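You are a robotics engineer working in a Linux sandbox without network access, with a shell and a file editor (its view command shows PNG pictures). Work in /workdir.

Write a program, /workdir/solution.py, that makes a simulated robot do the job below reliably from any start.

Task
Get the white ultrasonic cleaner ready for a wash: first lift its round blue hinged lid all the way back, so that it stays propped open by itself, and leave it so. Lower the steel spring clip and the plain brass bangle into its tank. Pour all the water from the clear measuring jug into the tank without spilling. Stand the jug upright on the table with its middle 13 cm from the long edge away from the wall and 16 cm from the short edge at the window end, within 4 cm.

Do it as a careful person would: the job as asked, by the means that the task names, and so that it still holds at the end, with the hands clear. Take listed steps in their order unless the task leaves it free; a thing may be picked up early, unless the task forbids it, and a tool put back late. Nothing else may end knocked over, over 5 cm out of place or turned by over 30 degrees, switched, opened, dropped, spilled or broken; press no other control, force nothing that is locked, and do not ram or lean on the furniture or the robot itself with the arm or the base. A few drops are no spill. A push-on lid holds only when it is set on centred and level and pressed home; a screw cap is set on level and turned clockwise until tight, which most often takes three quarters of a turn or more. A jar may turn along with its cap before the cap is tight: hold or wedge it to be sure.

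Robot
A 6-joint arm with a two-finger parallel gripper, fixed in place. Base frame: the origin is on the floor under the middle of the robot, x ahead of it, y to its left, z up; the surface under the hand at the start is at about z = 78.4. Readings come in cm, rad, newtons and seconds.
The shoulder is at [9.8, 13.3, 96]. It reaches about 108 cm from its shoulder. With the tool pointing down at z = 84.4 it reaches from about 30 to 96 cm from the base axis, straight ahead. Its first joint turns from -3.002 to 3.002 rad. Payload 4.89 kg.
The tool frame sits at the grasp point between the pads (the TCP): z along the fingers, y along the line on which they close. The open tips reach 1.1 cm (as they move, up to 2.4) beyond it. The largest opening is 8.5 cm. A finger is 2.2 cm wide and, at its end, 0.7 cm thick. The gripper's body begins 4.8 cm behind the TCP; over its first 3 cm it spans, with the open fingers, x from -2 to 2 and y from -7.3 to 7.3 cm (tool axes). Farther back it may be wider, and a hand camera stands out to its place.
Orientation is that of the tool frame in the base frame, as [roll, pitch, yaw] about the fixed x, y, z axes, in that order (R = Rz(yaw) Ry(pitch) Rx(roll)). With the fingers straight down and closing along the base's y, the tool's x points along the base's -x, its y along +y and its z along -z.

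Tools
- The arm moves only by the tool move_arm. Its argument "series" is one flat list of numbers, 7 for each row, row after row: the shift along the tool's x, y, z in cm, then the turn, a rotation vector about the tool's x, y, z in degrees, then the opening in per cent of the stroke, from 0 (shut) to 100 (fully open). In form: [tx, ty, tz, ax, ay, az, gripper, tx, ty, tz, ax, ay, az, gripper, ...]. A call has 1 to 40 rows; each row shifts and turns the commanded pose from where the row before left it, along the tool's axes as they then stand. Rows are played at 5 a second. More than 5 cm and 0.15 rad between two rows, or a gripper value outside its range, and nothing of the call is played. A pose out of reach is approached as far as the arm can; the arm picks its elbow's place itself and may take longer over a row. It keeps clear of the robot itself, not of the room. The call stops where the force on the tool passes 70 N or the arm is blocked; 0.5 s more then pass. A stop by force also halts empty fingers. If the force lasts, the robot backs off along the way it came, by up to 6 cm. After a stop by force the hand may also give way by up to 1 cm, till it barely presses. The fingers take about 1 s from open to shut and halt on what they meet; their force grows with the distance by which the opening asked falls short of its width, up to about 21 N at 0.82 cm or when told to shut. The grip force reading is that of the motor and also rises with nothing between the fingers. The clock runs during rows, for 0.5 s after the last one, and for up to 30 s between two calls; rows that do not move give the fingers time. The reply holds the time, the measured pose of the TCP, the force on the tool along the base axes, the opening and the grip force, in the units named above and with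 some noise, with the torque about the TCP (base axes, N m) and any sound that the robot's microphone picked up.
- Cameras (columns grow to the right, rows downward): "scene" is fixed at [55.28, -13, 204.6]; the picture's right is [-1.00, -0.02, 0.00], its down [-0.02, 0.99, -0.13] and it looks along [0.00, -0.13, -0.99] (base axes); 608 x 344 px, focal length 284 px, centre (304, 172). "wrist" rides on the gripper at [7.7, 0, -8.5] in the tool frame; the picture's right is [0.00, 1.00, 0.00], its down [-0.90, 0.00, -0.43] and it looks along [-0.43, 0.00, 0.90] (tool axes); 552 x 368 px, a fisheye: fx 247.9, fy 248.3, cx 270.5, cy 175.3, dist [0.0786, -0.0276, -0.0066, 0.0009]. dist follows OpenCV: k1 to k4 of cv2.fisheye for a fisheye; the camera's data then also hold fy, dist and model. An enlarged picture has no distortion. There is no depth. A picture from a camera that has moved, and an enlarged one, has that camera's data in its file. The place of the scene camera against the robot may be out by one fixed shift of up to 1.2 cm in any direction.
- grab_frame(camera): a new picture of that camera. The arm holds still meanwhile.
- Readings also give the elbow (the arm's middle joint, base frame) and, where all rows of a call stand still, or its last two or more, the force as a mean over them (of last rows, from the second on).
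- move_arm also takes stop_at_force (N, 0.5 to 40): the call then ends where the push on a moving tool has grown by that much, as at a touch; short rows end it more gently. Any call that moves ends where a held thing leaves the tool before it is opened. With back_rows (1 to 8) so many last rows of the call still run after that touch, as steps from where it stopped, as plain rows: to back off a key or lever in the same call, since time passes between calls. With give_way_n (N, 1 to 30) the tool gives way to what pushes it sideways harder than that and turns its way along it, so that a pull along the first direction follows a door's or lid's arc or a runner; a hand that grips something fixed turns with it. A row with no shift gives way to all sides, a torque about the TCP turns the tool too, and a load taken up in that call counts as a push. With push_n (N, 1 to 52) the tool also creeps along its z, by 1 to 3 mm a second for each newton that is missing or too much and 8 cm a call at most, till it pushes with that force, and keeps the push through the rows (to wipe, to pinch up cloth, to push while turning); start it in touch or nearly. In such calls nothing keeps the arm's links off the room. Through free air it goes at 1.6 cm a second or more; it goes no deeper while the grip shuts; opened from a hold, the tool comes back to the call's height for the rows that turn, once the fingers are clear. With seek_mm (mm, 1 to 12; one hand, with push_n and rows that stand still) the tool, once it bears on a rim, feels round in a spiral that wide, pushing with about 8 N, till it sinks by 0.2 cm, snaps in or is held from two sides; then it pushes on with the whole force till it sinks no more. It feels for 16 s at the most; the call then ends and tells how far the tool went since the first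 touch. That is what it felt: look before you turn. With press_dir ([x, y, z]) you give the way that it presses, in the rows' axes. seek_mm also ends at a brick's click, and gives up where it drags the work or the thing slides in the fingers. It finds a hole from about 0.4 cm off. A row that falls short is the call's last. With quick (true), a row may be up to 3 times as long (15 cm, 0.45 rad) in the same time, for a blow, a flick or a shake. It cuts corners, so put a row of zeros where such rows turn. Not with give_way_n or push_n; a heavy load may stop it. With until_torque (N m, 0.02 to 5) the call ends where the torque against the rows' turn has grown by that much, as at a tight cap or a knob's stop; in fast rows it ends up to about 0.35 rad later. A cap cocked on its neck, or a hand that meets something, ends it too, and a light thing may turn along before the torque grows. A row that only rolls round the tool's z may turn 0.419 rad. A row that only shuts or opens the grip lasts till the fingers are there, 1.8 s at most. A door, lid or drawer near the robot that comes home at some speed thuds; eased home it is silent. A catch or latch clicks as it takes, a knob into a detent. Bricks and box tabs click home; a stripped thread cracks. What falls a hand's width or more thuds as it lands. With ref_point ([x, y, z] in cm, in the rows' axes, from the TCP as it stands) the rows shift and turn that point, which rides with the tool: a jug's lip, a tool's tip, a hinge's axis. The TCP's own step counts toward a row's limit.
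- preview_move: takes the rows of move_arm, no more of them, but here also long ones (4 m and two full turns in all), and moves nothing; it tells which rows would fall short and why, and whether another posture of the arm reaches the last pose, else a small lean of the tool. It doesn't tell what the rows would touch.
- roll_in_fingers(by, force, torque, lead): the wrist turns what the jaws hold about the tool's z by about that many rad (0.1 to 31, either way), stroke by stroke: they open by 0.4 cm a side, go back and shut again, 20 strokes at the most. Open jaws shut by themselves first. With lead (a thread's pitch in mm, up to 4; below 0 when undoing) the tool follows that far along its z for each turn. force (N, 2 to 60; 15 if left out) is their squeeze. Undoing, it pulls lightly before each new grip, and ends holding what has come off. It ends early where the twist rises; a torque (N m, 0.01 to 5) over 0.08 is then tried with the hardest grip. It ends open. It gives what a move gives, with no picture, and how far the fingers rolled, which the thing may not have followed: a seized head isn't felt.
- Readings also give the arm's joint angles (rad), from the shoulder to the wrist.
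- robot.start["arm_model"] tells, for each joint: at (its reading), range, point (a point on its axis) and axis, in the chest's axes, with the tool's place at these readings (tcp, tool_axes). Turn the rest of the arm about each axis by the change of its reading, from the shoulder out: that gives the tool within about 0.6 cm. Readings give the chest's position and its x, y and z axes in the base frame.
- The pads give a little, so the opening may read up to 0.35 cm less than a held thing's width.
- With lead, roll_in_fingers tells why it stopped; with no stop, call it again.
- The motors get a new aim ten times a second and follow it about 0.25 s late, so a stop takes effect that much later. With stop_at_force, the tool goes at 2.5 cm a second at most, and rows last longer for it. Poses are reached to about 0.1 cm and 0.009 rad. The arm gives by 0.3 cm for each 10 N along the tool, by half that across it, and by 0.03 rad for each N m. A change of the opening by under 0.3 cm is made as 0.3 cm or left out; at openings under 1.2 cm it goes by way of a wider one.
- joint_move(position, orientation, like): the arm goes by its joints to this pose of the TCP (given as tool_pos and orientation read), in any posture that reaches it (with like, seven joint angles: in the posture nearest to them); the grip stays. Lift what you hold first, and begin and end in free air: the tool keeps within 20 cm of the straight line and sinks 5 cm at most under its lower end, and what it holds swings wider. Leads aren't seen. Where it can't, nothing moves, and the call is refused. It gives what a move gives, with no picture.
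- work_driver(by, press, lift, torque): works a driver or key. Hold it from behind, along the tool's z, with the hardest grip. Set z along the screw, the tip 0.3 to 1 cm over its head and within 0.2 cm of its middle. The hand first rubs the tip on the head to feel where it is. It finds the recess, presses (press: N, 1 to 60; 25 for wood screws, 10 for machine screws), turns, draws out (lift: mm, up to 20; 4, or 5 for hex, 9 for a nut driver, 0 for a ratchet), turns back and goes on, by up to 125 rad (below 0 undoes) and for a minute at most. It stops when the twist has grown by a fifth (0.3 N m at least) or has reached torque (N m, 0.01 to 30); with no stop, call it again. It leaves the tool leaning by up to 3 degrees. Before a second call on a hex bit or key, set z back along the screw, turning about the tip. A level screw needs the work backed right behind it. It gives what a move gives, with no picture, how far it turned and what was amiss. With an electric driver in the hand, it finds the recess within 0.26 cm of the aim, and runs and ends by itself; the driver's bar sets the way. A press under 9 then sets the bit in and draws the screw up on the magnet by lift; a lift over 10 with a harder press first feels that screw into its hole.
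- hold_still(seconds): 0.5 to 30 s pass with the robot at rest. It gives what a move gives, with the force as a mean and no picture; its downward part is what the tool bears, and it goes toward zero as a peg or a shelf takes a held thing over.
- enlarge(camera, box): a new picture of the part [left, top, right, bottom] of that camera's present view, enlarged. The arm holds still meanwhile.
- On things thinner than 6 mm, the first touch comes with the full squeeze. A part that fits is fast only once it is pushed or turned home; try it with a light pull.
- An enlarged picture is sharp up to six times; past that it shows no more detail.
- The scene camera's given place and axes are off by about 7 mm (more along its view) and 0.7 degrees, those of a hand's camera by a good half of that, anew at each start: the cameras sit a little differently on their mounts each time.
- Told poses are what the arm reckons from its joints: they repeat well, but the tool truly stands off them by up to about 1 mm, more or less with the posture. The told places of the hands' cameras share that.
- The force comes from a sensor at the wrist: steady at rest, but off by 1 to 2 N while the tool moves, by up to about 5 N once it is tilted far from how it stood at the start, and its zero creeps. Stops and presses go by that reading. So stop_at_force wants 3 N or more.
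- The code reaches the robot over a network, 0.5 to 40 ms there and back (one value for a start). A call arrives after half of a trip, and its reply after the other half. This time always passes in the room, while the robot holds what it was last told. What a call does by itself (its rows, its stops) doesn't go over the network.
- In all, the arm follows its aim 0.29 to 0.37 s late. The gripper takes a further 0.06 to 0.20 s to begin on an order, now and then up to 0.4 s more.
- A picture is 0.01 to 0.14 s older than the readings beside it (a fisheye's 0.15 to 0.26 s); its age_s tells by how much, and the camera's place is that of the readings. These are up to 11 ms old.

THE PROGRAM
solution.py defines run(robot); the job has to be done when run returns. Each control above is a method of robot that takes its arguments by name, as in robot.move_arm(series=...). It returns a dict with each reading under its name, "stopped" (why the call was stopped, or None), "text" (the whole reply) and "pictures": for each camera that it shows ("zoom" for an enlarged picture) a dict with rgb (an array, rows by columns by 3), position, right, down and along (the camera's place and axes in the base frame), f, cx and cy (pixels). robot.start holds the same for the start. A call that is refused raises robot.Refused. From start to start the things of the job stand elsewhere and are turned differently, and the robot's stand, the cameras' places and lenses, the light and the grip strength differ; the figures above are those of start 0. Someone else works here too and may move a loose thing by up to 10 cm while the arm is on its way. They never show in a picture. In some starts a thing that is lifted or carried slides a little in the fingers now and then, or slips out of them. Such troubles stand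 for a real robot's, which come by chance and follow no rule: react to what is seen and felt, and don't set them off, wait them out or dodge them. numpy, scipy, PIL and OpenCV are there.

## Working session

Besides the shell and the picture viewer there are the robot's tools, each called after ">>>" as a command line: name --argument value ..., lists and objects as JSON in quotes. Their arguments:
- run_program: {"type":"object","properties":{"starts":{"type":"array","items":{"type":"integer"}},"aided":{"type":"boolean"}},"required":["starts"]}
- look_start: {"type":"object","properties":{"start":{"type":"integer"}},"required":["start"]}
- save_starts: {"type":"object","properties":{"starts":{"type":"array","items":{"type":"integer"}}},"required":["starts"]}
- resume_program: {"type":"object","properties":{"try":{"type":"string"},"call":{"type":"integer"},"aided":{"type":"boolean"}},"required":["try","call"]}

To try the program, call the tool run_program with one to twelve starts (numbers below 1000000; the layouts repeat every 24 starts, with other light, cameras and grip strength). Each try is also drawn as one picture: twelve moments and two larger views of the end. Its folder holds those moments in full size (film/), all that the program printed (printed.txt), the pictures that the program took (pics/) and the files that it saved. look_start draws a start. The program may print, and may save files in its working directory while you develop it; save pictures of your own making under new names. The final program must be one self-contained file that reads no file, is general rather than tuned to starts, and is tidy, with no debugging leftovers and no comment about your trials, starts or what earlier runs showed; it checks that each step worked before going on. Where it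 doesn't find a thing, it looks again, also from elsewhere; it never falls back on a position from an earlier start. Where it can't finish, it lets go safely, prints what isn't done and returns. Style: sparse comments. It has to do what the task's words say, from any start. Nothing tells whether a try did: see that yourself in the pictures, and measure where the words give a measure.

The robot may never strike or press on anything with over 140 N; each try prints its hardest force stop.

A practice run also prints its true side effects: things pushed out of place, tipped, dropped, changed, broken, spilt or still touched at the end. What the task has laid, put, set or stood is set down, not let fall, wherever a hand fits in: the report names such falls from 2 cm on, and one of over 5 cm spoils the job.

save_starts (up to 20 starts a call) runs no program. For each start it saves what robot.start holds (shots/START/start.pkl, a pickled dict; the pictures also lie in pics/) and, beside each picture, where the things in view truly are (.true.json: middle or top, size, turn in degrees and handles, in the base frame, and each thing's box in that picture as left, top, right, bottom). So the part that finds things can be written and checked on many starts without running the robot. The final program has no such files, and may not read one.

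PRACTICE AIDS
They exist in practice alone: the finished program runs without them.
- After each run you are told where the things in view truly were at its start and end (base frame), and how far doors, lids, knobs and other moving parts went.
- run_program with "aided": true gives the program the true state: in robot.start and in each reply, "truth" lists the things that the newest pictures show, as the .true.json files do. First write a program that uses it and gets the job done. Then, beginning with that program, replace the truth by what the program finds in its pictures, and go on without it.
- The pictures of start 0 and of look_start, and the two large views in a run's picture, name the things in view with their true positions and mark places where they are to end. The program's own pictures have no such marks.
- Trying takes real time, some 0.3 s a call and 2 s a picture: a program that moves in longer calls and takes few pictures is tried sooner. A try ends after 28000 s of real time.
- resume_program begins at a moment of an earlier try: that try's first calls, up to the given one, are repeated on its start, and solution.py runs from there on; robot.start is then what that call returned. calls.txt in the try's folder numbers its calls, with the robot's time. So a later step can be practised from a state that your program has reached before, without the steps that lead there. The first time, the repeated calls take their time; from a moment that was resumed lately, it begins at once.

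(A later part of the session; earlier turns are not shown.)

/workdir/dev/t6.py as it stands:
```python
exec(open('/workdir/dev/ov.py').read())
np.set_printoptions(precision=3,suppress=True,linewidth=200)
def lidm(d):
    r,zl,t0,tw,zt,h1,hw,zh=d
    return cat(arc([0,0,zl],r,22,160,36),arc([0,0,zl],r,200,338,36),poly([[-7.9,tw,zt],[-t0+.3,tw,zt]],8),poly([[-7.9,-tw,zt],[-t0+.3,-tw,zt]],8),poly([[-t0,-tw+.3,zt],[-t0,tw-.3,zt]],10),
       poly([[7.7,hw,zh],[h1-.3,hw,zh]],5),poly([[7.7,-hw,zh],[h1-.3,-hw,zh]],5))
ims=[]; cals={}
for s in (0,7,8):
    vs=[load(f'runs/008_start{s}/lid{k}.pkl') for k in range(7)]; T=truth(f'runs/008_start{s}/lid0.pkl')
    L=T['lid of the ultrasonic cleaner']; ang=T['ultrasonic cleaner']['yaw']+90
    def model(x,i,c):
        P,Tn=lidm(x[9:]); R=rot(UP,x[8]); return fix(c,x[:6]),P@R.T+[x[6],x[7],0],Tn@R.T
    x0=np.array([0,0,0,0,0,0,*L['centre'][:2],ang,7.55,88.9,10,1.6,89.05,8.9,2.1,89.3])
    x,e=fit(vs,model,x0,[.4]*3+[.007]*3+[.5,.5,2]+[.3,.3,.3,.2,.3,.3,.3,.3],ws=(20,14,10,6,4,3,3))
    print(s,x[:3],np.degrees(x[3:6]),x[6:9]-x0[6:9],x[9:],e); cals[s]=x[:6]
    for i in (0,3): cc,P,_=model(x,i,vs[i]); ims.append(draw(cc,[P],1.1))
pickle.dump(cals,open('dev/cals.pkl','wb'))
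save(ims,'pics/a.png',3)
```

View /workdir/pics/a.png

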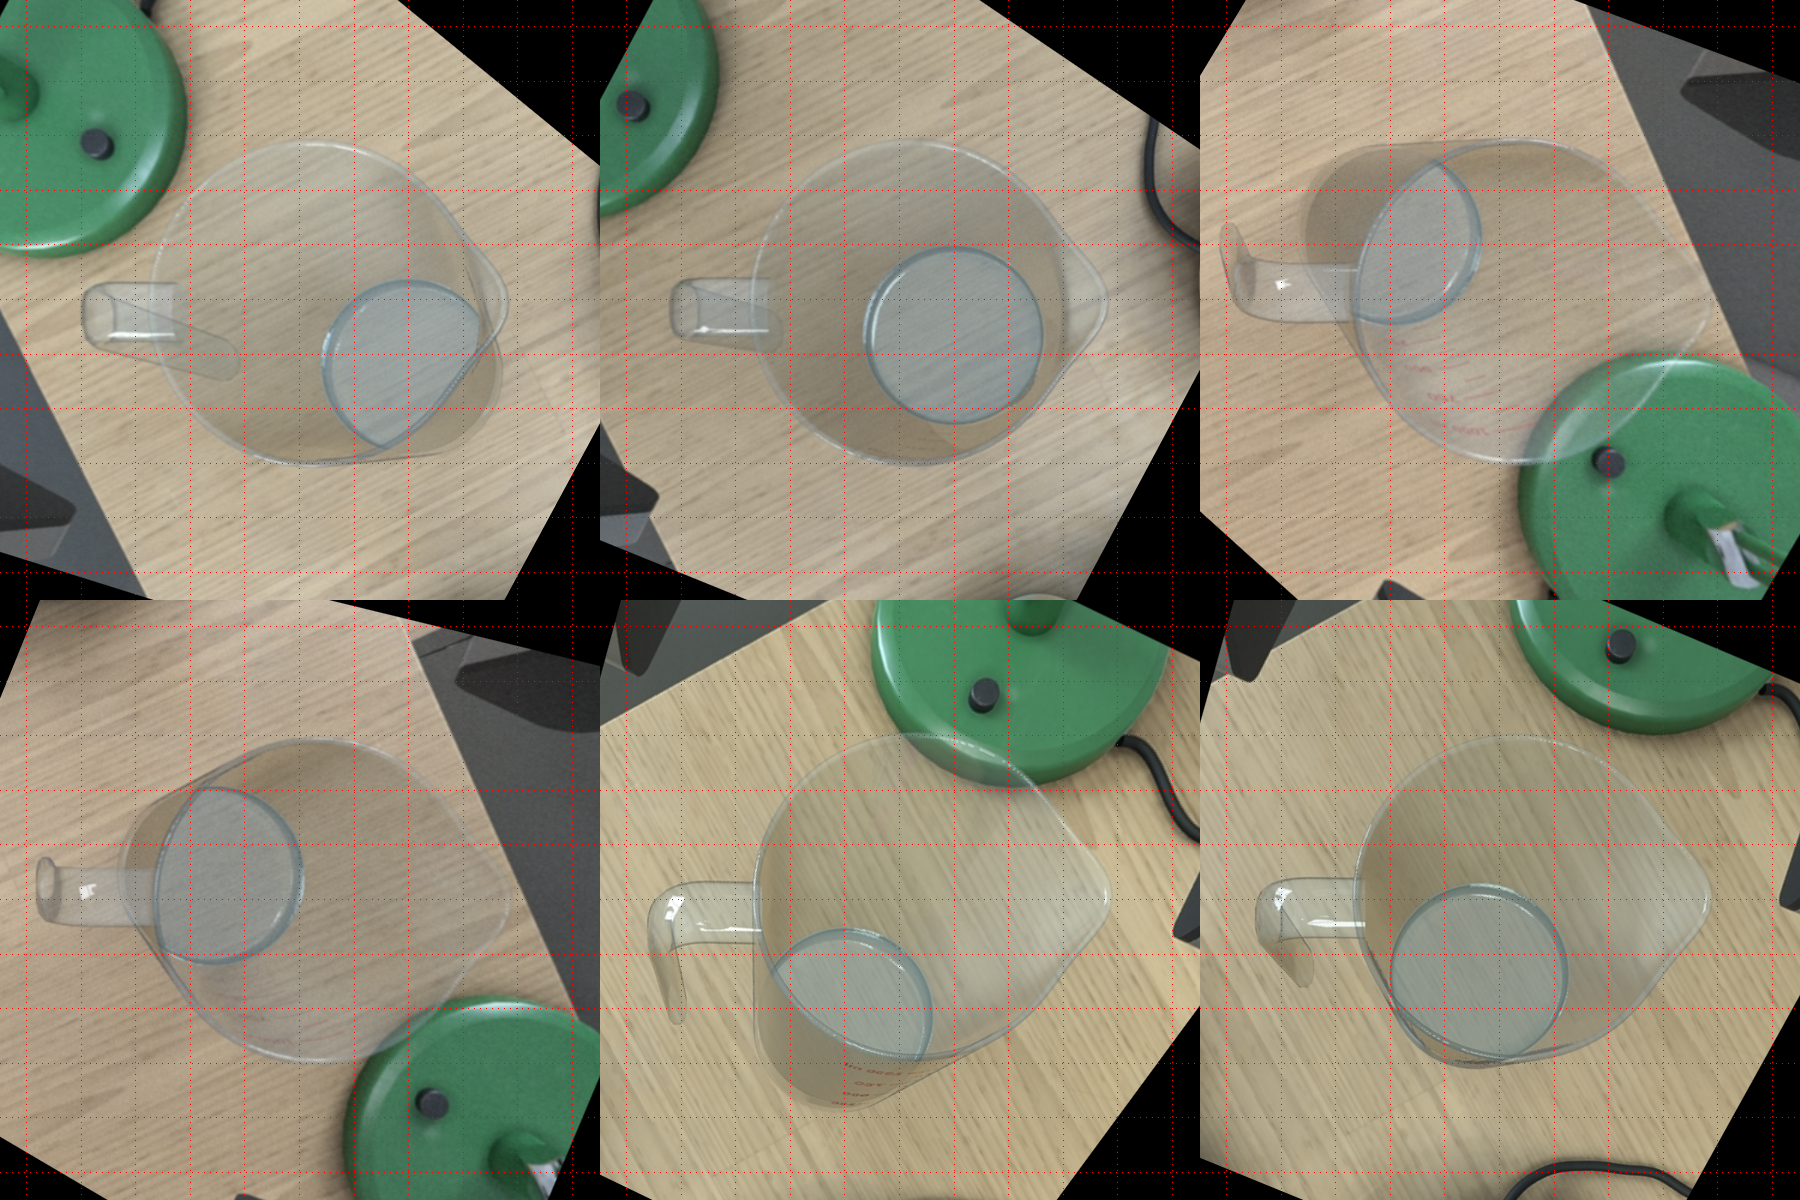

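View /workdir/pics/b.png

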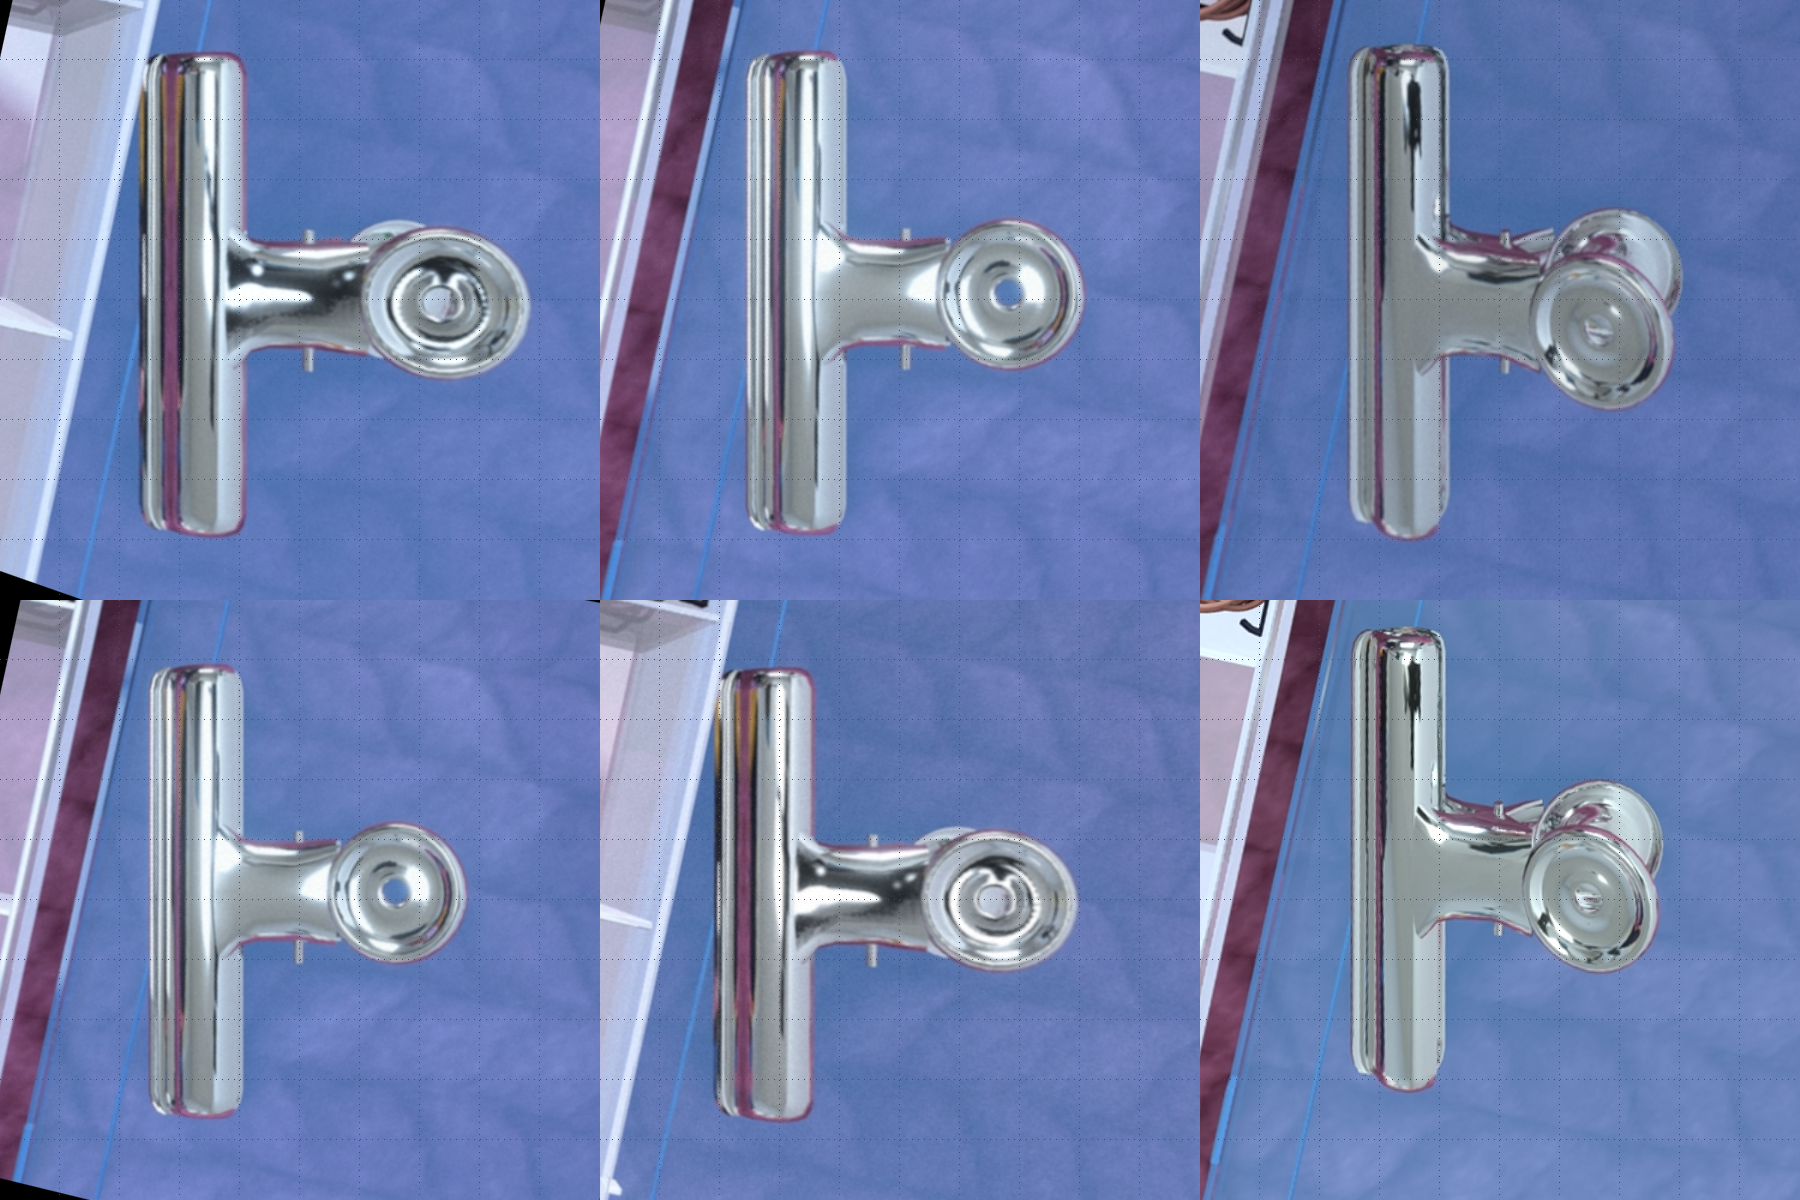

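```bash
cd /workdir && ls . dev runs && cat dev/base.py
```

```text
.:
dev
pics
runs
shots
solution.py
start0
summ.py

dev:
base.py
cal0.npy
cals.pkl
e1.py
e2.py
e3.py
e4.py
e5.py
ov.py
sheet.py
t1.py
t2.py
t3.py
t4.py
t5.py
t6.py
t7.py

runs:
002_start1
004_start0
005_start0
006_start0
007_start0
008_start0
008_start7
008_start8
import numpy as np, cv2, pickle, json
from scipy.spatial.transform import Rotation as Rot
def unit(v):
    v=np.asarray(v,float); return v/np.linalg.norm(v)
def frame(z,x):
    z=unit(z); x=np.asarray(x,float); x=unit(x-z*(x@z)); return np.column_stack([x,np.cross(z,x),z])
def rot(ax,deg): return Rot.from_rotvec(unit(ax)*np.radians(deg)).as_matrix()
DOWN=np.array([0,0,-1.]); UP=-DOWN
class Arm:
    def __init__(s,robot):
        s.r=robot; s.grip=100.; s.take(robot.start); s.n=0
    def take(s,rep):
        s.rep=rep
        if 'tool_pos' in rep:
            s.p=np.array(rep['tool_pos'],float); s.R=Rot.from_euler('xyz',rep['orientation']).as_matrix()
        return rep
    def rows(s,poses,step=4.5,turn=0.14):
        out=[]; p,R=s.p,s.R
        for q,S,g in poses:
            q=np.asarray(q,float)
            w=Rot.from_matrix(R.T@S).as_rotvec()
            n=int(max(1,np.ceil(np.linalg.norm(q-p)/step),np.ceil(np.linalg.norm(w)/turn)))
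            dR=Rot.from_rotvec(w/n).as_matrix(); d=(q-p)/n
            for i in range(n):
                out.append([*(R.T@d),*np.degrees(w/n),g]); R=R@dR
            p,R=q,S
        return out
    def play(s,rows,**kw):
        for i in range(0,len(rows),40):
            rep=s.take(s.r.move_arm(series=[float(x) for r in rows[i:i+40] for x in r],**kw))
            if rep['stopped']: print('STOP',rep['stopped']); break
        return rep
    def go(s,p,R=None,g=None,step=4.5,turn=0.14,**kw):
        if R is None: R=s.R
        if g is not None: s.grip=g
        rep=s.play(s.rows([(p,R,s.grip)],step,turn),**kw)
        s.show(p)
        return rep
    def show(s,p=None):
        r=s.rep
        print('t',r['t'],'p',r['tool_pos'],'err',None if p is None else np.round(s.p-p,2),'F',r['ft_force'],'T',r['torque'],'op',r['opening'],r['grip_force'],'q',r['joint angles'])
    def setgrip(s,g,n=1):
        s.grip=g; r=s.play([[0,0,0,0,0,0,g]]*n); s.show(); return r
    def pic(s,cam='wrist',name=None):
        rep=s.r.grab_frame(camera=cam); p=rep['pictures'][cam]
        if name: pickle.dump(rep,open(name+'.pkl','wb'))
        return p
    def zoom(s,cam,box,name=None):
        rep=s.r.enlarge(camera=cam,box=[int(b) for b in box]); p=rep['pictures']['zoom']
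        if name: pickle.dump(rep,open(name+'.pkl','wb'))
        return p
CAMP=np.array([7.7,0,-8.5]); CAMA=unit([-0.431,0,0.9023])
def view_pose(target,look,dist,xdir):
    """tool pose so that the wrist camera looks along `look` at target; tool x roughly xdir"""
    C=frame(look,xdir); T=frame(CAMA,[1,0,0]); R=C@T.T
    return np.asarray(target)-unit(look)*dist-R@CAMP,R
def project(c,P):
    d=np.atleast_2d(P)-c['position']; x,y,z=d@c['right'],d@c['down'],d@c['along']
    if c.get('model')=='fisheye':
        r=np.hypot(x,y)+1e-9; th=np.arctan2(r,z); k=c['dist']
        td=th*(1+k[0]*th**2+k[1]*th**4+k[2]*th**6+k[3]*th**8)
        return np.stack([c['cx']+c['f']*td*x/r,c['cy']+c['fy']*td*y/r],-1)
    return np.stack([c['cx']+c['f']*x/z,c['cy']+c.get('fy',c['f'])*y/z],-1)
A2,A3,D4,D5,D6=42.5,39.2,13.4,10.0,24.2
BASE=np.array([6.,0,96.])
QLO=np.array([-2.967,-1.658,0.035,-1.152,-2.967,-3.054]); QHI=np.array([2.967,1.955,2.862,4.765,2.967,3.054])
def fk(q,links=False):
    r=np.array([np.cos(q[0]),np.sin(q[0]),0]); l=np.array([-r[1],r[0],0])
    el=BASE+A2*(np.sin(q[1])*r+np.cos(q[1])*UP)
    w1=el+A3*(np.sin(q[1]+q[2])*r+np.cos(q[1]+q[2])*UP)
    a=q[1]+q[2]-q[3]; e=np.cos(a)*r-np.sin(a)*UP; d=-np.sin(a)*r-np.cos(a)*UP
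    w2=w1+D4*l; w3=w2+D5*e
    z=d*np.sin(q[4])+l*np.cos(q[4]); x=-e*np.cos(q[5])+np.cross(z,-e)*np.sin(q[5])
    p=w3+D6*z; R=np.column_stack([x,np.cross(z,x),z])
    return (p,R,[el,w1,w2,w3]) if links else (p,R)
def ik(p,R,flip=False):
    z=R[:,2]; w=np.asarray(p)-D6*z-BASE; h=np.hypot(w[0],w[1])
    if h<D4+1: return None
    q1=np.arctan2(w[1],w[0])-np.arcsin(D4/h)
    r=np.array([np.cos(q1),np.sin(q1),0]); l=np.array([-r[1],r[0],0])
    q5=np.arccos(np.clip(z@l,-1,1))*(-1 if flip else 1)
    d=(z-l*np.cos(q5))/np.sin(q5); a=np.arctan2(-d@r,-d[2]); e=np.cos(a)*r-np.sin(a)*UP
    w1=w-D5*e; x,y=w1@r,w1[2]; c=(x*x+y*y-A2**2-A3**2)/(2*A2*A3)
    if abs(c)>1: return None
    q3=np.arccos(c); q2=np.arctan2(x,y)-np.arctan2(A3*np.sin(q3),A2+A3*np.cos(q3))
    q4=(q2+q3-a+1.3)%(2*np.pi)-1.3
    q6=np.arctan2(R[:,0]@np.cross(z,-e),-R[:,0]@e)
    return np.array([q1,q2,q3,q4,q5,q6])
def az(d): return np.array([np.cos(np.radians(d)),np.sin(np.radians(d)),0])
def tr(robot,name,cam='scene'):
    t=[t for t in robot.grab_frame(camera=cam)['truth'] if t['name']==name]
    print('   TRUTH',name,[{k:v for k,v in x.items() if k in('centre','yaw','tilt','foot_top_z','handles')} for x in t])
    return t[0] if t else None
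def jug_grasp(phi,beta,flip,depth=2.0):
    """tool pose in the jug frame (origin: rim centre, x: spout)"""
    n=az(phi); t=np.cross(UP,n); cone=np.radians(3.5)
    z=DOWN*np.cos(cone)-n*np.sin(cone); y=np.cross(z,t)
    z=rot(y,beta)@z
    x=np.cross(y,z)*flip
    return n*(5.9-depth*np.tan(cone))+DOWN*depth,frame(z,x)
def pour_pose(G,tank,d,th,lip_back,lip_z):
    Rj=rot(np.cross(UP,az(d)),th)@rot(UP,d)
    lip=np.array([tank[0],tank[1],lip_z])-az(d)*lip_back
    return lip+Rj@(G[0]-[7.7,0,0]),Rj@G[1]
```

```bash
cd /workdir && cat dev/ov.py && cat dev/t7.py && cat dev/sheet.py
```

```text
exec(open('/workdir/dev/base.py').read())
def load(f):
    if f.endswith('.png'):
        c=json.load(open(f[:-4]+'.json')); c={k:(np.array(v) if isinstance(v,list) else v) for k,v in c.items()}
        c['rgb']=cv2.imread(f)[:,:,::-1].copy(); return c
    r=pickle.load(open(f,'rb')); return list(r['pictures'].values())[0]
def ray(c,uv):
    uv=np.atleast_2d(uv).astype(float); x=(uv[:,0]-c['cx'])/c['f']; y=(uv[:,1]-c['cy'])/c.get('fy',c['f'])
    if c.get('model')=='fisheye':
        td=np.hypot(x,y)+1e-9; th=td.copy(); k=c['dist']
        for _ in range(12): th=td/(1+k[0]*th**2+k[1]*th**4+k[2]*th**6+k[3]*th**8)
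        x,y,z=x/td*np.sin(th),y/td*np.sin(th),np.cos(th)
    else: z=np.ones_like(x)
    d=x[:,None]*c['right']+y[:,None]*c['down']+z[:,None]*c['along']
    return d/np.linalg.norm(d,axis=1)[:,None]
def onplane(c,uv,z):
    d=ray(c,uv); return c['position']+d*((z-c['position'][2])/d[:,2])[:,None]
def tri(cs,uvs):
    A=np.zeros((3,3)); b=np.zeros(3)
    for c,uv in zip(cs,uvs):
        d=ray(c,uv)[0]; M=np.eye(3)-np.outer(d,d); A+=M; b+=M@c['position']
    return np.linalg.solve(A,b)
def circle(c,r,n=90):
    t=np.linspace(0,2*np.pi,n); return np.array(c)+np.stack([r*np.cos(t),r*np.sin(t),0*t],-1)
def draw(c,curves,s=1.5,col=None):
    im=cv2.resize(c['rgb'],None,fx=s,fy=s,interpolation=cv2.INTER_CUBIC)
    cols=[(255,0,0),(0,255,0),(0,0,255),(255,255,0),(255,0,255),(0,255,255)]
    for i,P in enumerate(curves):
        for u,v in (project(c,P)+0.5)*s-0.5:
            if abs(u)<1e4 and abs(v)<1e4: cv2.circle(im,(int(round(u)),int(round(v))),1,cols[i%6],-1)
    return im
def save(ims,f,cols=2):
    h=max(i.shape[0] for i in ims); w=max(i.shape[1] for i in ims); rows=(len(ims)+cols-1)//cols
    W=np.zeros((h*rows,w*cols,3),np.uint8)
    for k,i in enumerate(ims): W[h*(k//cols):h*(k//cols)+i.shape[0],w*(k%cols):w*(k%cols)+i.shape[1]]=i
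    cv2.imwrite(f,W[:,:,::-1])
def fix(c,x):
    c=dict(c); A=np.column_stack([c['right'],c['down'],c['along']]); c['position']=c['position']+A@x[:3]
    c['right'],c['down'],c['along']=(A@Rot.from_rotvec(x[3:]).as_matrix()).T; return c
def ortho(c,origin,z,half,res,ang=0):
    n=int(2*half/res); g=(np.arange(n)-(n-1)/2)*res; X,Y=np.meshgrid(g,g); u=az(ang); v=np.cross(UP,u)
    P=np.array([origin[0],origin[1],z])+X.reshape(-1,1)*u+Y.reshape(-1,1)*v
    uv=project(c,P).reshape(n,n,2).astype(np.float32)
    return cv2.remap(c['rgb'],uv[...,0],uv[...,1],cv2.INTER_LINEAR)
def truth(f):
    return {t['name']:t for t in pickle.load(open(f,'rb'))['truth']}
from scipy.optimize import least_squares
def poly(pts,step=0.3):
    pts=np.array(pts,float); P=[];T=[]
    for a,b in zip(pts[:-1],pts[1:]):
        n=max(1,int(round(np.linalg.norm(b-a)/step))) if step<5 else int(step)
        for k in range(n): P.append(a+(b-a)*(k+.5)/n); T.append(unit(b-a))
    return np.array(P),np.array(T)
def arc(c,r,a0,a1,n):
    t=np.radians(np.linspace(a0,a1,n)); return np.array(c)+np.stack([r*np.cos(t),r*np.sin(t),0*t],-1),np.stack([-np.sin(t),np.cos(t),0*t],-1)
def cat(*ms): return np.concatenate([m[0] for m in ms]),np.concatenate([m[1] for m in ms])
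def snap(c,P,T,w):
    uv=project(c,P); t=project(c,P+0.05*T)-uv; t/=np.linalg.norm(t,axis=1)[:,None]; n=np.stack([-t[:,1],t[:,0]],-1)
    s=np.arange(-w-1,w+1.01,0.5); G=(uv[:,None]+s[None,:,None]*n[:,None]).astype(np.float32)
    if 'bl' not in c: c['bl']=cv2.GaussianBlur(c['rgb'].astype(np.float32),(0,0),1.0)
    pr=cv2.remap(c['bl'],G[...,0],G[...,1],cv2.INTER_LINEAR,borderMode=cv2.BORDER_REPLICATE)
    g=np.linalg.norm(pr[:,4:]-pr[:,:-4],axis=2); s=s[2:-2]
    k=np.argmax(np.sqrt(g)*np.exp(-0.5*(s/w)**2),1)
    return uv+s[k][:,None]*n,n,g[np.arange(len(k)),k]
def fit(views,model,x0,prior,ws=(14,8,4,3,3)):
    x=np.array(x0,float); prior=np.array(prior,float)
    for c in views: c['bl']=cv2.GaussianBlur(c['rgb'].astype(np.float32),(0,0),1.0)
    for w in ws:
        S=[snap(*model(x,i,c),w) for i,c in enumerate(views)]
        def res(x):
            out=[]
            for i,c in enumerate(views):
                cc,P,T=model(x,i,c); out.append(((project(cc,P)-S[i][0])*S[i][1]).sum(1)*(S[i][2]>4))
            return np.concatenate(out+[(x-x0)/prior*0.5])
        r=least_squares(res,x,loss='cauchy',f_scale=w/4,x_scale=prior,max_nfev=15); x=r.x
    return x,np.median(abs(r.fun))
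exec(open('/workdir/dev/t6.py').read().split("ims=[]")[0])
cals={}
for s in (0,7,8):
    vs=[load(f'runs/008_start{s}/lid{k}.pkl') for k in range(7)]; T=truth(f'runs/008_start{s}/lid0.pkl')
    L=T['lid of the ultrasonic cleaner']; ang=T['ultrasonic cleaner']['yaw']+90
    M=lidm([7.62,88.9,9.83,1.61,89.07,8.9,1.85,89.2])
    def model(x,i,c):
        R=rot(UP,x[8]); return fix(c,x[:6]),M[0]@R.T+[x[6],x[7],0],M[1]@R.T
    x0=np.array([0,0,0,0,0,0,*L['centre'][:2],ang])
    x,e=fit(vs,model,x0,[.4]*3+[.007]*3+[.5,.5,.02],ws=(20,14,10,6,4,3,3))
    print(s,x[:3],np.degrees(x[3:6]),x[6:9]-x0[6:9],e); cals[s]=x[:6]
pickle.dump(cals,open('dev/cals.pkl','wb'))
ims=[]
for s in (0,7,8):
    T=truth(f'runs/008_start{s}/jug0.pkl'); J=T['water jug']; h=az(J['yaw']); c0=np.array(J['centre'])-h*0.9
    for k in (0,3):
        c=fix(load(f'runs/008_start{s}/jug{k}.pkl'),cals[s]); im=ortho(c,c0,92.4,11,22/600,J['yaw']+180)
        for g in range(-10,11,2):
            p=int(299.5+g*600/22); im[p,::6]=(255,0,0); im[::6,p]=(255,0,0)
        ims.append(im)
save(ims,'pics/a.png',3)
ims=[]
for s,k,z in [(0,0,79.3),(0,1,79.3),(0,2,79.3),(0,1,80.6),(7,0,80.6),(8,2,80.6)]:
    T=truth(f'runs/008_start{s}/clip{k}.pkl'); J=T['jaw of the spring clip']; ang=np.degrees(np.arctan2(J['axis'][1],J['axis'][0]))-90
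    c=fix(load(f'runs/008_start{s}/clip{k}.pkl'),cals[s]); im=ortho(c,J['pivot'],z,5,10/600,ang)
    for g in range(-4,5,1):
        p=int(299.5+g*60); im[p,::6]=(255,0,0); im[::6,p]=(255,0,0)
    ims.append(im)
save(ims,'pics/b.png',3)
import sys
from PIL import Image, ImageDraw
out=sys.argv[1]; cols=int(sys.argv[2]); fs=sys.argv[3:]
ims=[Image.open(f).convert('RGB') for f in fs]
w=max(i.width for i in ims); h=max(i.height for i in ims)
W=Image.new('RGB',(w*cols,h*((len(ims)+cols-1)//cols)))
for k,im in enumerate(ims):
    W.paste(im,(w*(k%cols),h*(k//cols))); ImageDraw.Draw(W).text((w*(k%cols)+3,h*(k//cols)+3),fs[k][-32:],fill=(255,255,0))
if W.width>2000: W=W.resize((2000,W.height*2000//W.width),Image.LANCZOS)
W.save(out)
```

View /workdir/start0/pics/000_scene.png

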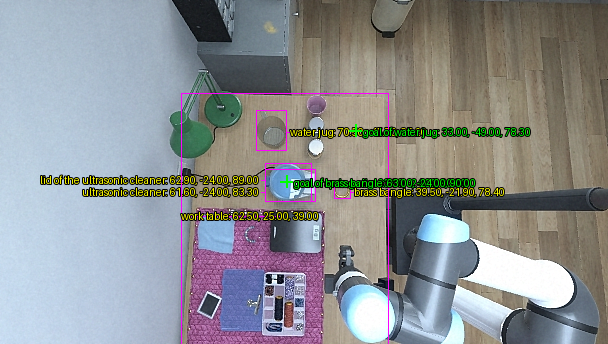

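View /workdir/start0/pics/000_wrist.png

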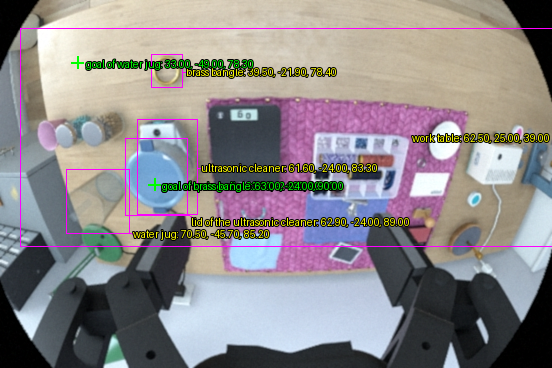

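```bash
cd /workdir && cat dev/e2.py dev/e3.py dev/e4.py dev/e5.py; head -30 dev/t6.py; cat shots/0/pics/*scene.true.json | head -c 3000; ls shots/0/pics
```

```text
def run(robot):
    a=Arm(robot)
    def shot(t,look,dist,xd,half,name):
        p,R=view_pose(t,look,dist,xd)
        a.go(p,R)
        c=a.pic('wrist',name)
        u,v=project(c,t)[0]; h=half/dist*248
        z=a.zoom('wrist',[u-h,v-h,u+h,v+h],name+'z')
    R0=frame(DOWN,[-1,0,0])
    shot([75.5,26.3,79.5],[0.2,0.9,-0.55],22,DOWN,4.5,'clip1')
    a.go([70,26,100],R0)
    shot([75.5,26.3,79.5],[0.2,-0.9,-0.55],22,DOWN,4.5,'clip2')
    a.go([50,0,108],R0)
    shot([60,-24,87],[0.3,-0.9,-0.35],30,DOWN,11,'cl1')
    c=a.pic(); u,v=project(c,[54.5,-24,88.5])[0]; a.zoom('wrist',[u-30,v-30,u+30,v+30],'tab1')
    a.go([45,-24,104],R0)
    shot([70.5,-45.7,86],[0.89,0.0,-0.35],36,DOWN,11,'jug1')
    shot([70.5,-45.7,86],[0.89,0.3,-0.45],36,DOWN,11,'jug2')
    shot([70.5,-45.7,86],[0.5,-0.5,-0.7],36,DOWN,11,'jug3')
    a.go([33,-45,100],R0)
    for g in (100,50,30,0):
        a.setgrip(g)
        a.go([33,-45,82.],R0)
        a.go([33,-45,78.],R0,step=0.3,stop_at_force=4)
        print(a.rep['text'])
        a.go([33,-45,84],R0)
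    a.go([45,-24,100],R0,g=55)
    def tool(pitch): 
        t=np.radians(pitch); return frame([np.cos(t),0,-np.sin(t)],[-1,0,-0.01])
    piv=np.array([71.1,-24,89.1]); rad=17.4
    def at(ang,pitch,back=0):
        t=np.radians(ang); R=tool(pitch)
        return piv+rad*np.array([-np.cos(t),0,np.sin(t)])+np.array([0,0,-0.1])-R[:,2]*(1.7+back),R
    a.go(*at(0,50,5)); a.pic('wrist','pre')
    a.go(*at(0,50),step=0.5,stop_at_force=5)
    a.setgrip(0); a.pic('wrist','tabheld')
    for ang in range(0,100,10):
        rows=a.rows([(*at(x,50+x*0.25),0) for x in np.arange(ang+2.5,ang+10.1,2.5)])
        a.play(rows); a.show(at(ang+10,50+(ang+10)*0.25)[0])
        a.pic('wrist'); print([t['now'] for t in robot.grab_frame(camera='scene')['truth'] if 'lid of the ul' in t['name']])
    a.setgrip(55)
    a.go(*at(100,75,6))
    shot([63,-24,86],[0.1,0,-1],34,[-1,0,0],10,'tank1')
    shot([63,-24,86],[0.5,0,-0.85],32,[-1,0,0],12,'tank2')
    shot([63,-24,90],[0.4,-0.8,-0.5],34,DOWN,16,'tank3')
def tr(robot,name,cam='scene'):
    t=[t for t in robot.grab_frame(camera=cam)['truth'] if t['name']==name]
    print('   TRUTH',name,[{k:v for k,v in x.items() if k in('centre','yaw','tilt','foot_top_z','handles')} for x in t])
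def run(robot):
    a=Arm(robot); a.grip=55
    R0=frame(DOWN,[-1,0,0])
    a.go([55,-7,112],R0)
    # clip
    ax=unit([0.98,-0.21,0]); g=np.array([75.7,26.0,0])+ax*1.6
    Rg=frame(DOWN,-ax)
    a.go(g+[0,0,100],Rg); a.go(g+[0,0,86],Rg); a.pic()
    a.go(g+[0,0,82],Rg); a.go(g+[0,0,80],Rg,step=0.3,stop_at_force=4); a.go(a.p+[0,0,0.2],Rg)
    a.setgrip(0); a.zoom('wrist',[180,130,360,310]); a.go(g+[0,0,90],Rg); a.zoom('wrist',[180,130,360,310]); tr(robot,'spring clip','wrist')
    a.go(g+[0,0,108],Rg); a.go([60,-24,110],R0); a.go([64.5,-24,96],R0); a.pic()
    a.go([64.5,-24,90],R0)
    a.go([64.5,-24,82],R0,step=0.4,stop_at_force=4); print(a.rep['text']); a.pic(); tr(robot,'spring clip','wrist')
    a.setgrip(42); a.pic(); a.go([63,-24,100],R0); a.zoom('wrist',[150,60,390,300]); tr(robot,'spring clip','wrist')
    # bangle
    b=np.array([39.5,-21.9,0]); g=b+[0,3.0,0]
    a.go(g+[0,0,100],R0,g=35); a.go(g+[0,0,82],R0); a.go(g+[0,0,80.55],R0,step=0.5); a.setgrip(0); a.zoom('wrist',[150,100,390,340])
    a.go(g+[0,0,98],R0); a.zoom('wrist',[150,100,390,340]); tr(robot,'brass bangle','wrist')
    a.go([63,-22,98],R0); a.go([63,-22,92],R0); a.go([63,-22,82],R0,step=0.4,stop_at_force=4); print(a.rep['text']); a.pic(); tr(robot,'brass bangle','wrist')
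    a.setgrip(25); a.go([62,-23,100],R0); a.zoom('wrist',[150,60,390,300]); tr(robot,'brass bangle','wrist')
    a.go([55,-24,112],R0)
PHI,BETA,D=90,-30,90
def run(robot):
    a=Arm(robot); a.grip=45
    J=np.array([70.1,-44.9,92.5]); Rj=rot(UP,117)
    G=jug_grasp(PHI,BETA,1)
    if G[1][0,0]>0: G=jug_grasp(PHI,BETA,-1)
    p,R=J+Rj@G[0],Rj@G[1]
    a.go(p+[0,0,14],R); a.go(p+[0,0,6],R); a.pic(); a.go(p,R,step=0.5,stop_at_force=4); a.pic()
    f0=a.take(robot.hold_still(seconds=1)); print(f0['text'])
    a.setgrip(0); a.pic(); tr(robot,'water jug')
    a.go(p+[0,0,3],R,step=0.5); print(a.take(robot.hold_still(seconds=1))['text']); tr(robot,'water jug'); a.pic()
    a.go(p+[0,0,13],R,step=2); tr(robot,'water jug')
    a.go(*pour_pose(G,[63,-24],D,0,5,105),step=2,turn=0.06); tr(robot,'water jug')
    for th in range(10,116,10):
        rows=a.rows([(*pour_pose(G,[63,-24],D,t,np.interp(t,[0,55],[5,2.5]),np.interp(t,[0,30,55,75],[105,100,94.5,91.5])),0) for t in np.linspace(th-10,th,6 if th<60 else 16)[1:]])
        a.play(rows); r=a.take(robot.hold_still(seconds=0.5)); print(th,end=' '); a.show(); t=tr(robot,'water jug','wrist'); 
        if th>50: a.zoom('scene',[240,120,340,220])
        if r['text'].count('\n')>12: print(r['text'])
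    rows=a.rows([(*pour_pose(G,[63,-24],D,t,np.interp(t,[0,55],[5,2.5]),np.interp(t,[0,30,55,75],[105,100,94.5,91.5])),0) for t in np.arange(105,-1,-5)])
    a.play(rows); a.take(robot.hold_still(seconds=1)); a.show(); tr(robot,'water jug')
    Rj=rot(UP,90); J=np.array([33,-49,92.5])
    a.go(J+Rj@G[0]+[0,0,12],Rj@G[1],step=3); a.go(J+Rj@G[0]+[0,0,2],Rj@G[1],step=3)
    a.go(J+Rj@G[0]+[0,0,-1],Rj@G[1],step=0.3,stop_at_force=4); a.setgrip(40); a.go(a.p+[0,0,10]); tr(robot,'water jug')
def run(robot):
    a=Arm(robot)
    T={t['name']:t for t in robot.start['truth']}
    u=az(T['work table']['yaw']+90); v=np.cross(UP,u); ang=T['work table']['yaw']+90
    def shot(t,h,yaw,half,name,lean=0):
        R=frame(DOWN,-az(ang+yaw)); R=rot(np.cross(az(ang+yaw),UP),lean)@R
        p=np.array(t)-R@CAMA*h-R@CAMP
        print(name,ik(p,R))
        a.go(p,R); robot.hold_still(seconds=0.5)
        c=dict(robot.start['pictures']['wrist']); Rm=a.R@frame(CAMA,[1,0,0]); 
        s=half/h*248
        a.zoom('wrist',[270.5-s,175-s,270.5+s,175+s],name)
    L=T['lid of the ultrasonic cleaner']['centre']
    for k,(h,yaw) in enumerate([(25,0),(34,0),(25,80),(25,160),(32,160),(30,80),(25,-70)]): shot(L,h,yaw,12,f'lid{k}')
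    a.go(np.array(L)+[0,0,22]-u*12,frame(DOWN,-u))
    B=T['brass bangle']['centre']
    for k,(h,yaw) in enumerate([(30,0),(30,90)]): shot(B,h,yaw,7,f'ban{k}')
    a.go(np.array(L)+[0,0,22]-u*12,frame(DOWN,-u))
    J=np.array(T['water jug']['centre'])+[0,0,2]
    for k,(h,yaw,lean) in enumerate([(32,-35,0),(32,0,10),(32,-70,10),(32,-35,-12)]): shot(J,h,yaw,13,f'jug{k}',lean)
    a.go(np.array(L)+[0,0,22]-u*12,frame(DOWN,-u))
    C=np.array(T['work table']['centre'])+13*u+1.3*v; C[2]=79.5
    for k,(h,yaw,lean) in enumerate([(22,0,0),(22,0,-20),(22,80,0),(22,-70,0),(22,150,0)]): shot(C,h,yaw,6,f'clip{k}',lean)
exec(open('/workdir/dev/ov.py').read())
np.set_printoptions(precision=3,suppress=True,linewidth=200)
def lidm(d):
    r,zl,t0,tw,zt,h1,hw,zh=d
    return cat(arc([0,0,zl],r,22,160,36),arc([0,0,zl],r,200,338,36),poly([[-7.9,tw,zt],[-t0+.3,tw,zt]],8),poly([[-7.9,-tw,zt],[-t0+.3,-tw,zt]],8),poly([[-t0,-tw+.3,zt],[-t0,tw-.3,zt]],10),
       poly([[7.7,hw,zh],[h1-.3,hw,zh]],5),poly([[7.7,-hw,zh],[h1-.3,-hw,zh]],5))
ims=[]; cals={}
for s in (0,7,8):
    vs=[load(f'runs/008_start{s}/lid{k}.pkl') for k in range(7)]; T=truth(f'runs/008_start{s}/lid0.pkl')
    L=T['lid of the ultrasonic cleaner']; ang=T['ultrasonic cleaner']['yaw']+90
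    def model(x,i,c):
        P,Tn=lidm(x[9:]); R=rot(UP,x[8]); return fix(c,x[:6]),P@R.T+[x[6],x[7],0],Tn@R.T
    x0=np.array([0,0,0,0,0,0,*L['centre'][:2],ang,7.55,88.9,10,1.6,89.05,8.9,2.1,89.3])
    x,e=fit(vs,model,x0,[.4]*3+[.007]*3+[.5,.5,2]+[.3,.3,.3,.2,.3,.3,.3,.3],ws=(20,14,10,6,4,3,3))
    print(s,x[:3],np.degrees(x[3:6]),x[6:9]-x0[6:9],x[9:],e); cals[s]=x[:6]
    for i in (0,3): cc,P,_=model(x,i,vs[i]); ims.append(draw(cc,[P],1.1))
pickle.dump(cals,open('dev/cals.pkl','wb'))
save(ims,'pics/a.png',3)
{"time_s": 0.0, "things": [{"name": "lid of the ultrasonic cleaner", "centre": [62.9, -24.0, 89.0], "handles": [[54.1, -24.0, 89.0]], "moves": "turns", "axis": [0.0, 1.0, 0.0], "pivot": [71.1, -24.0, 89.1], "now": -0.0, "shut_open": [0.0, 102.0], "box": [265, 163, 311, 201]}, {"name": "ultrasonic cleaner", "centre": [61.6, -24.0, 83.3], "size": [15.2, 20.4, 10.7], "yaw": -90.0, "tilt": 0, "foot_top_z": [78.0, 88.7], "box": [265, 169, 315, 201]}, {"name": "brass bangle", "centre": [39.5, -21.9, 78.4], "size": [7.0, 6.7, 0.8], "yaw": 150.0, "tilt": 0, "foot_top_z": [78.0, 78.8], "box": [334, 182, 350, 198]}, {"name": "water jug", "centre": [70.5, -45.7, 85.2], "size": [17.3, 12.0, 14.5], "yaw": -63.0, "tilt": 0, "foot_top_z": [78.0, 92.5], "handles": [[74.1, -52.9, 86.0]], "box": [256, 110, 286, 150]}, {"name": "work table", "centre": [62.5, 25.0, 39.0], "size": [180.0, 85.0, 78.0], "yaw": -90.0, "tilt": 0, "foot_top_z": [0.0, 78.0], "box": [181, 93, 388, 344]}]}000_scene.json
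000_scene.png
000_scene.true.json
000_wrist.json
000_wrist.png
000_wrist.true.json
```

```bash
cd /workdir && python dev/sheet.py pics/a.png 4 $(for s in 0 1 2 3 4 5 6 7 8 9 10 11 12 13 14 15 16 17 18 19 20 21 22 23; do ls shots/$s/pics/*wrist.png; done)
```

```text
(no output)
```

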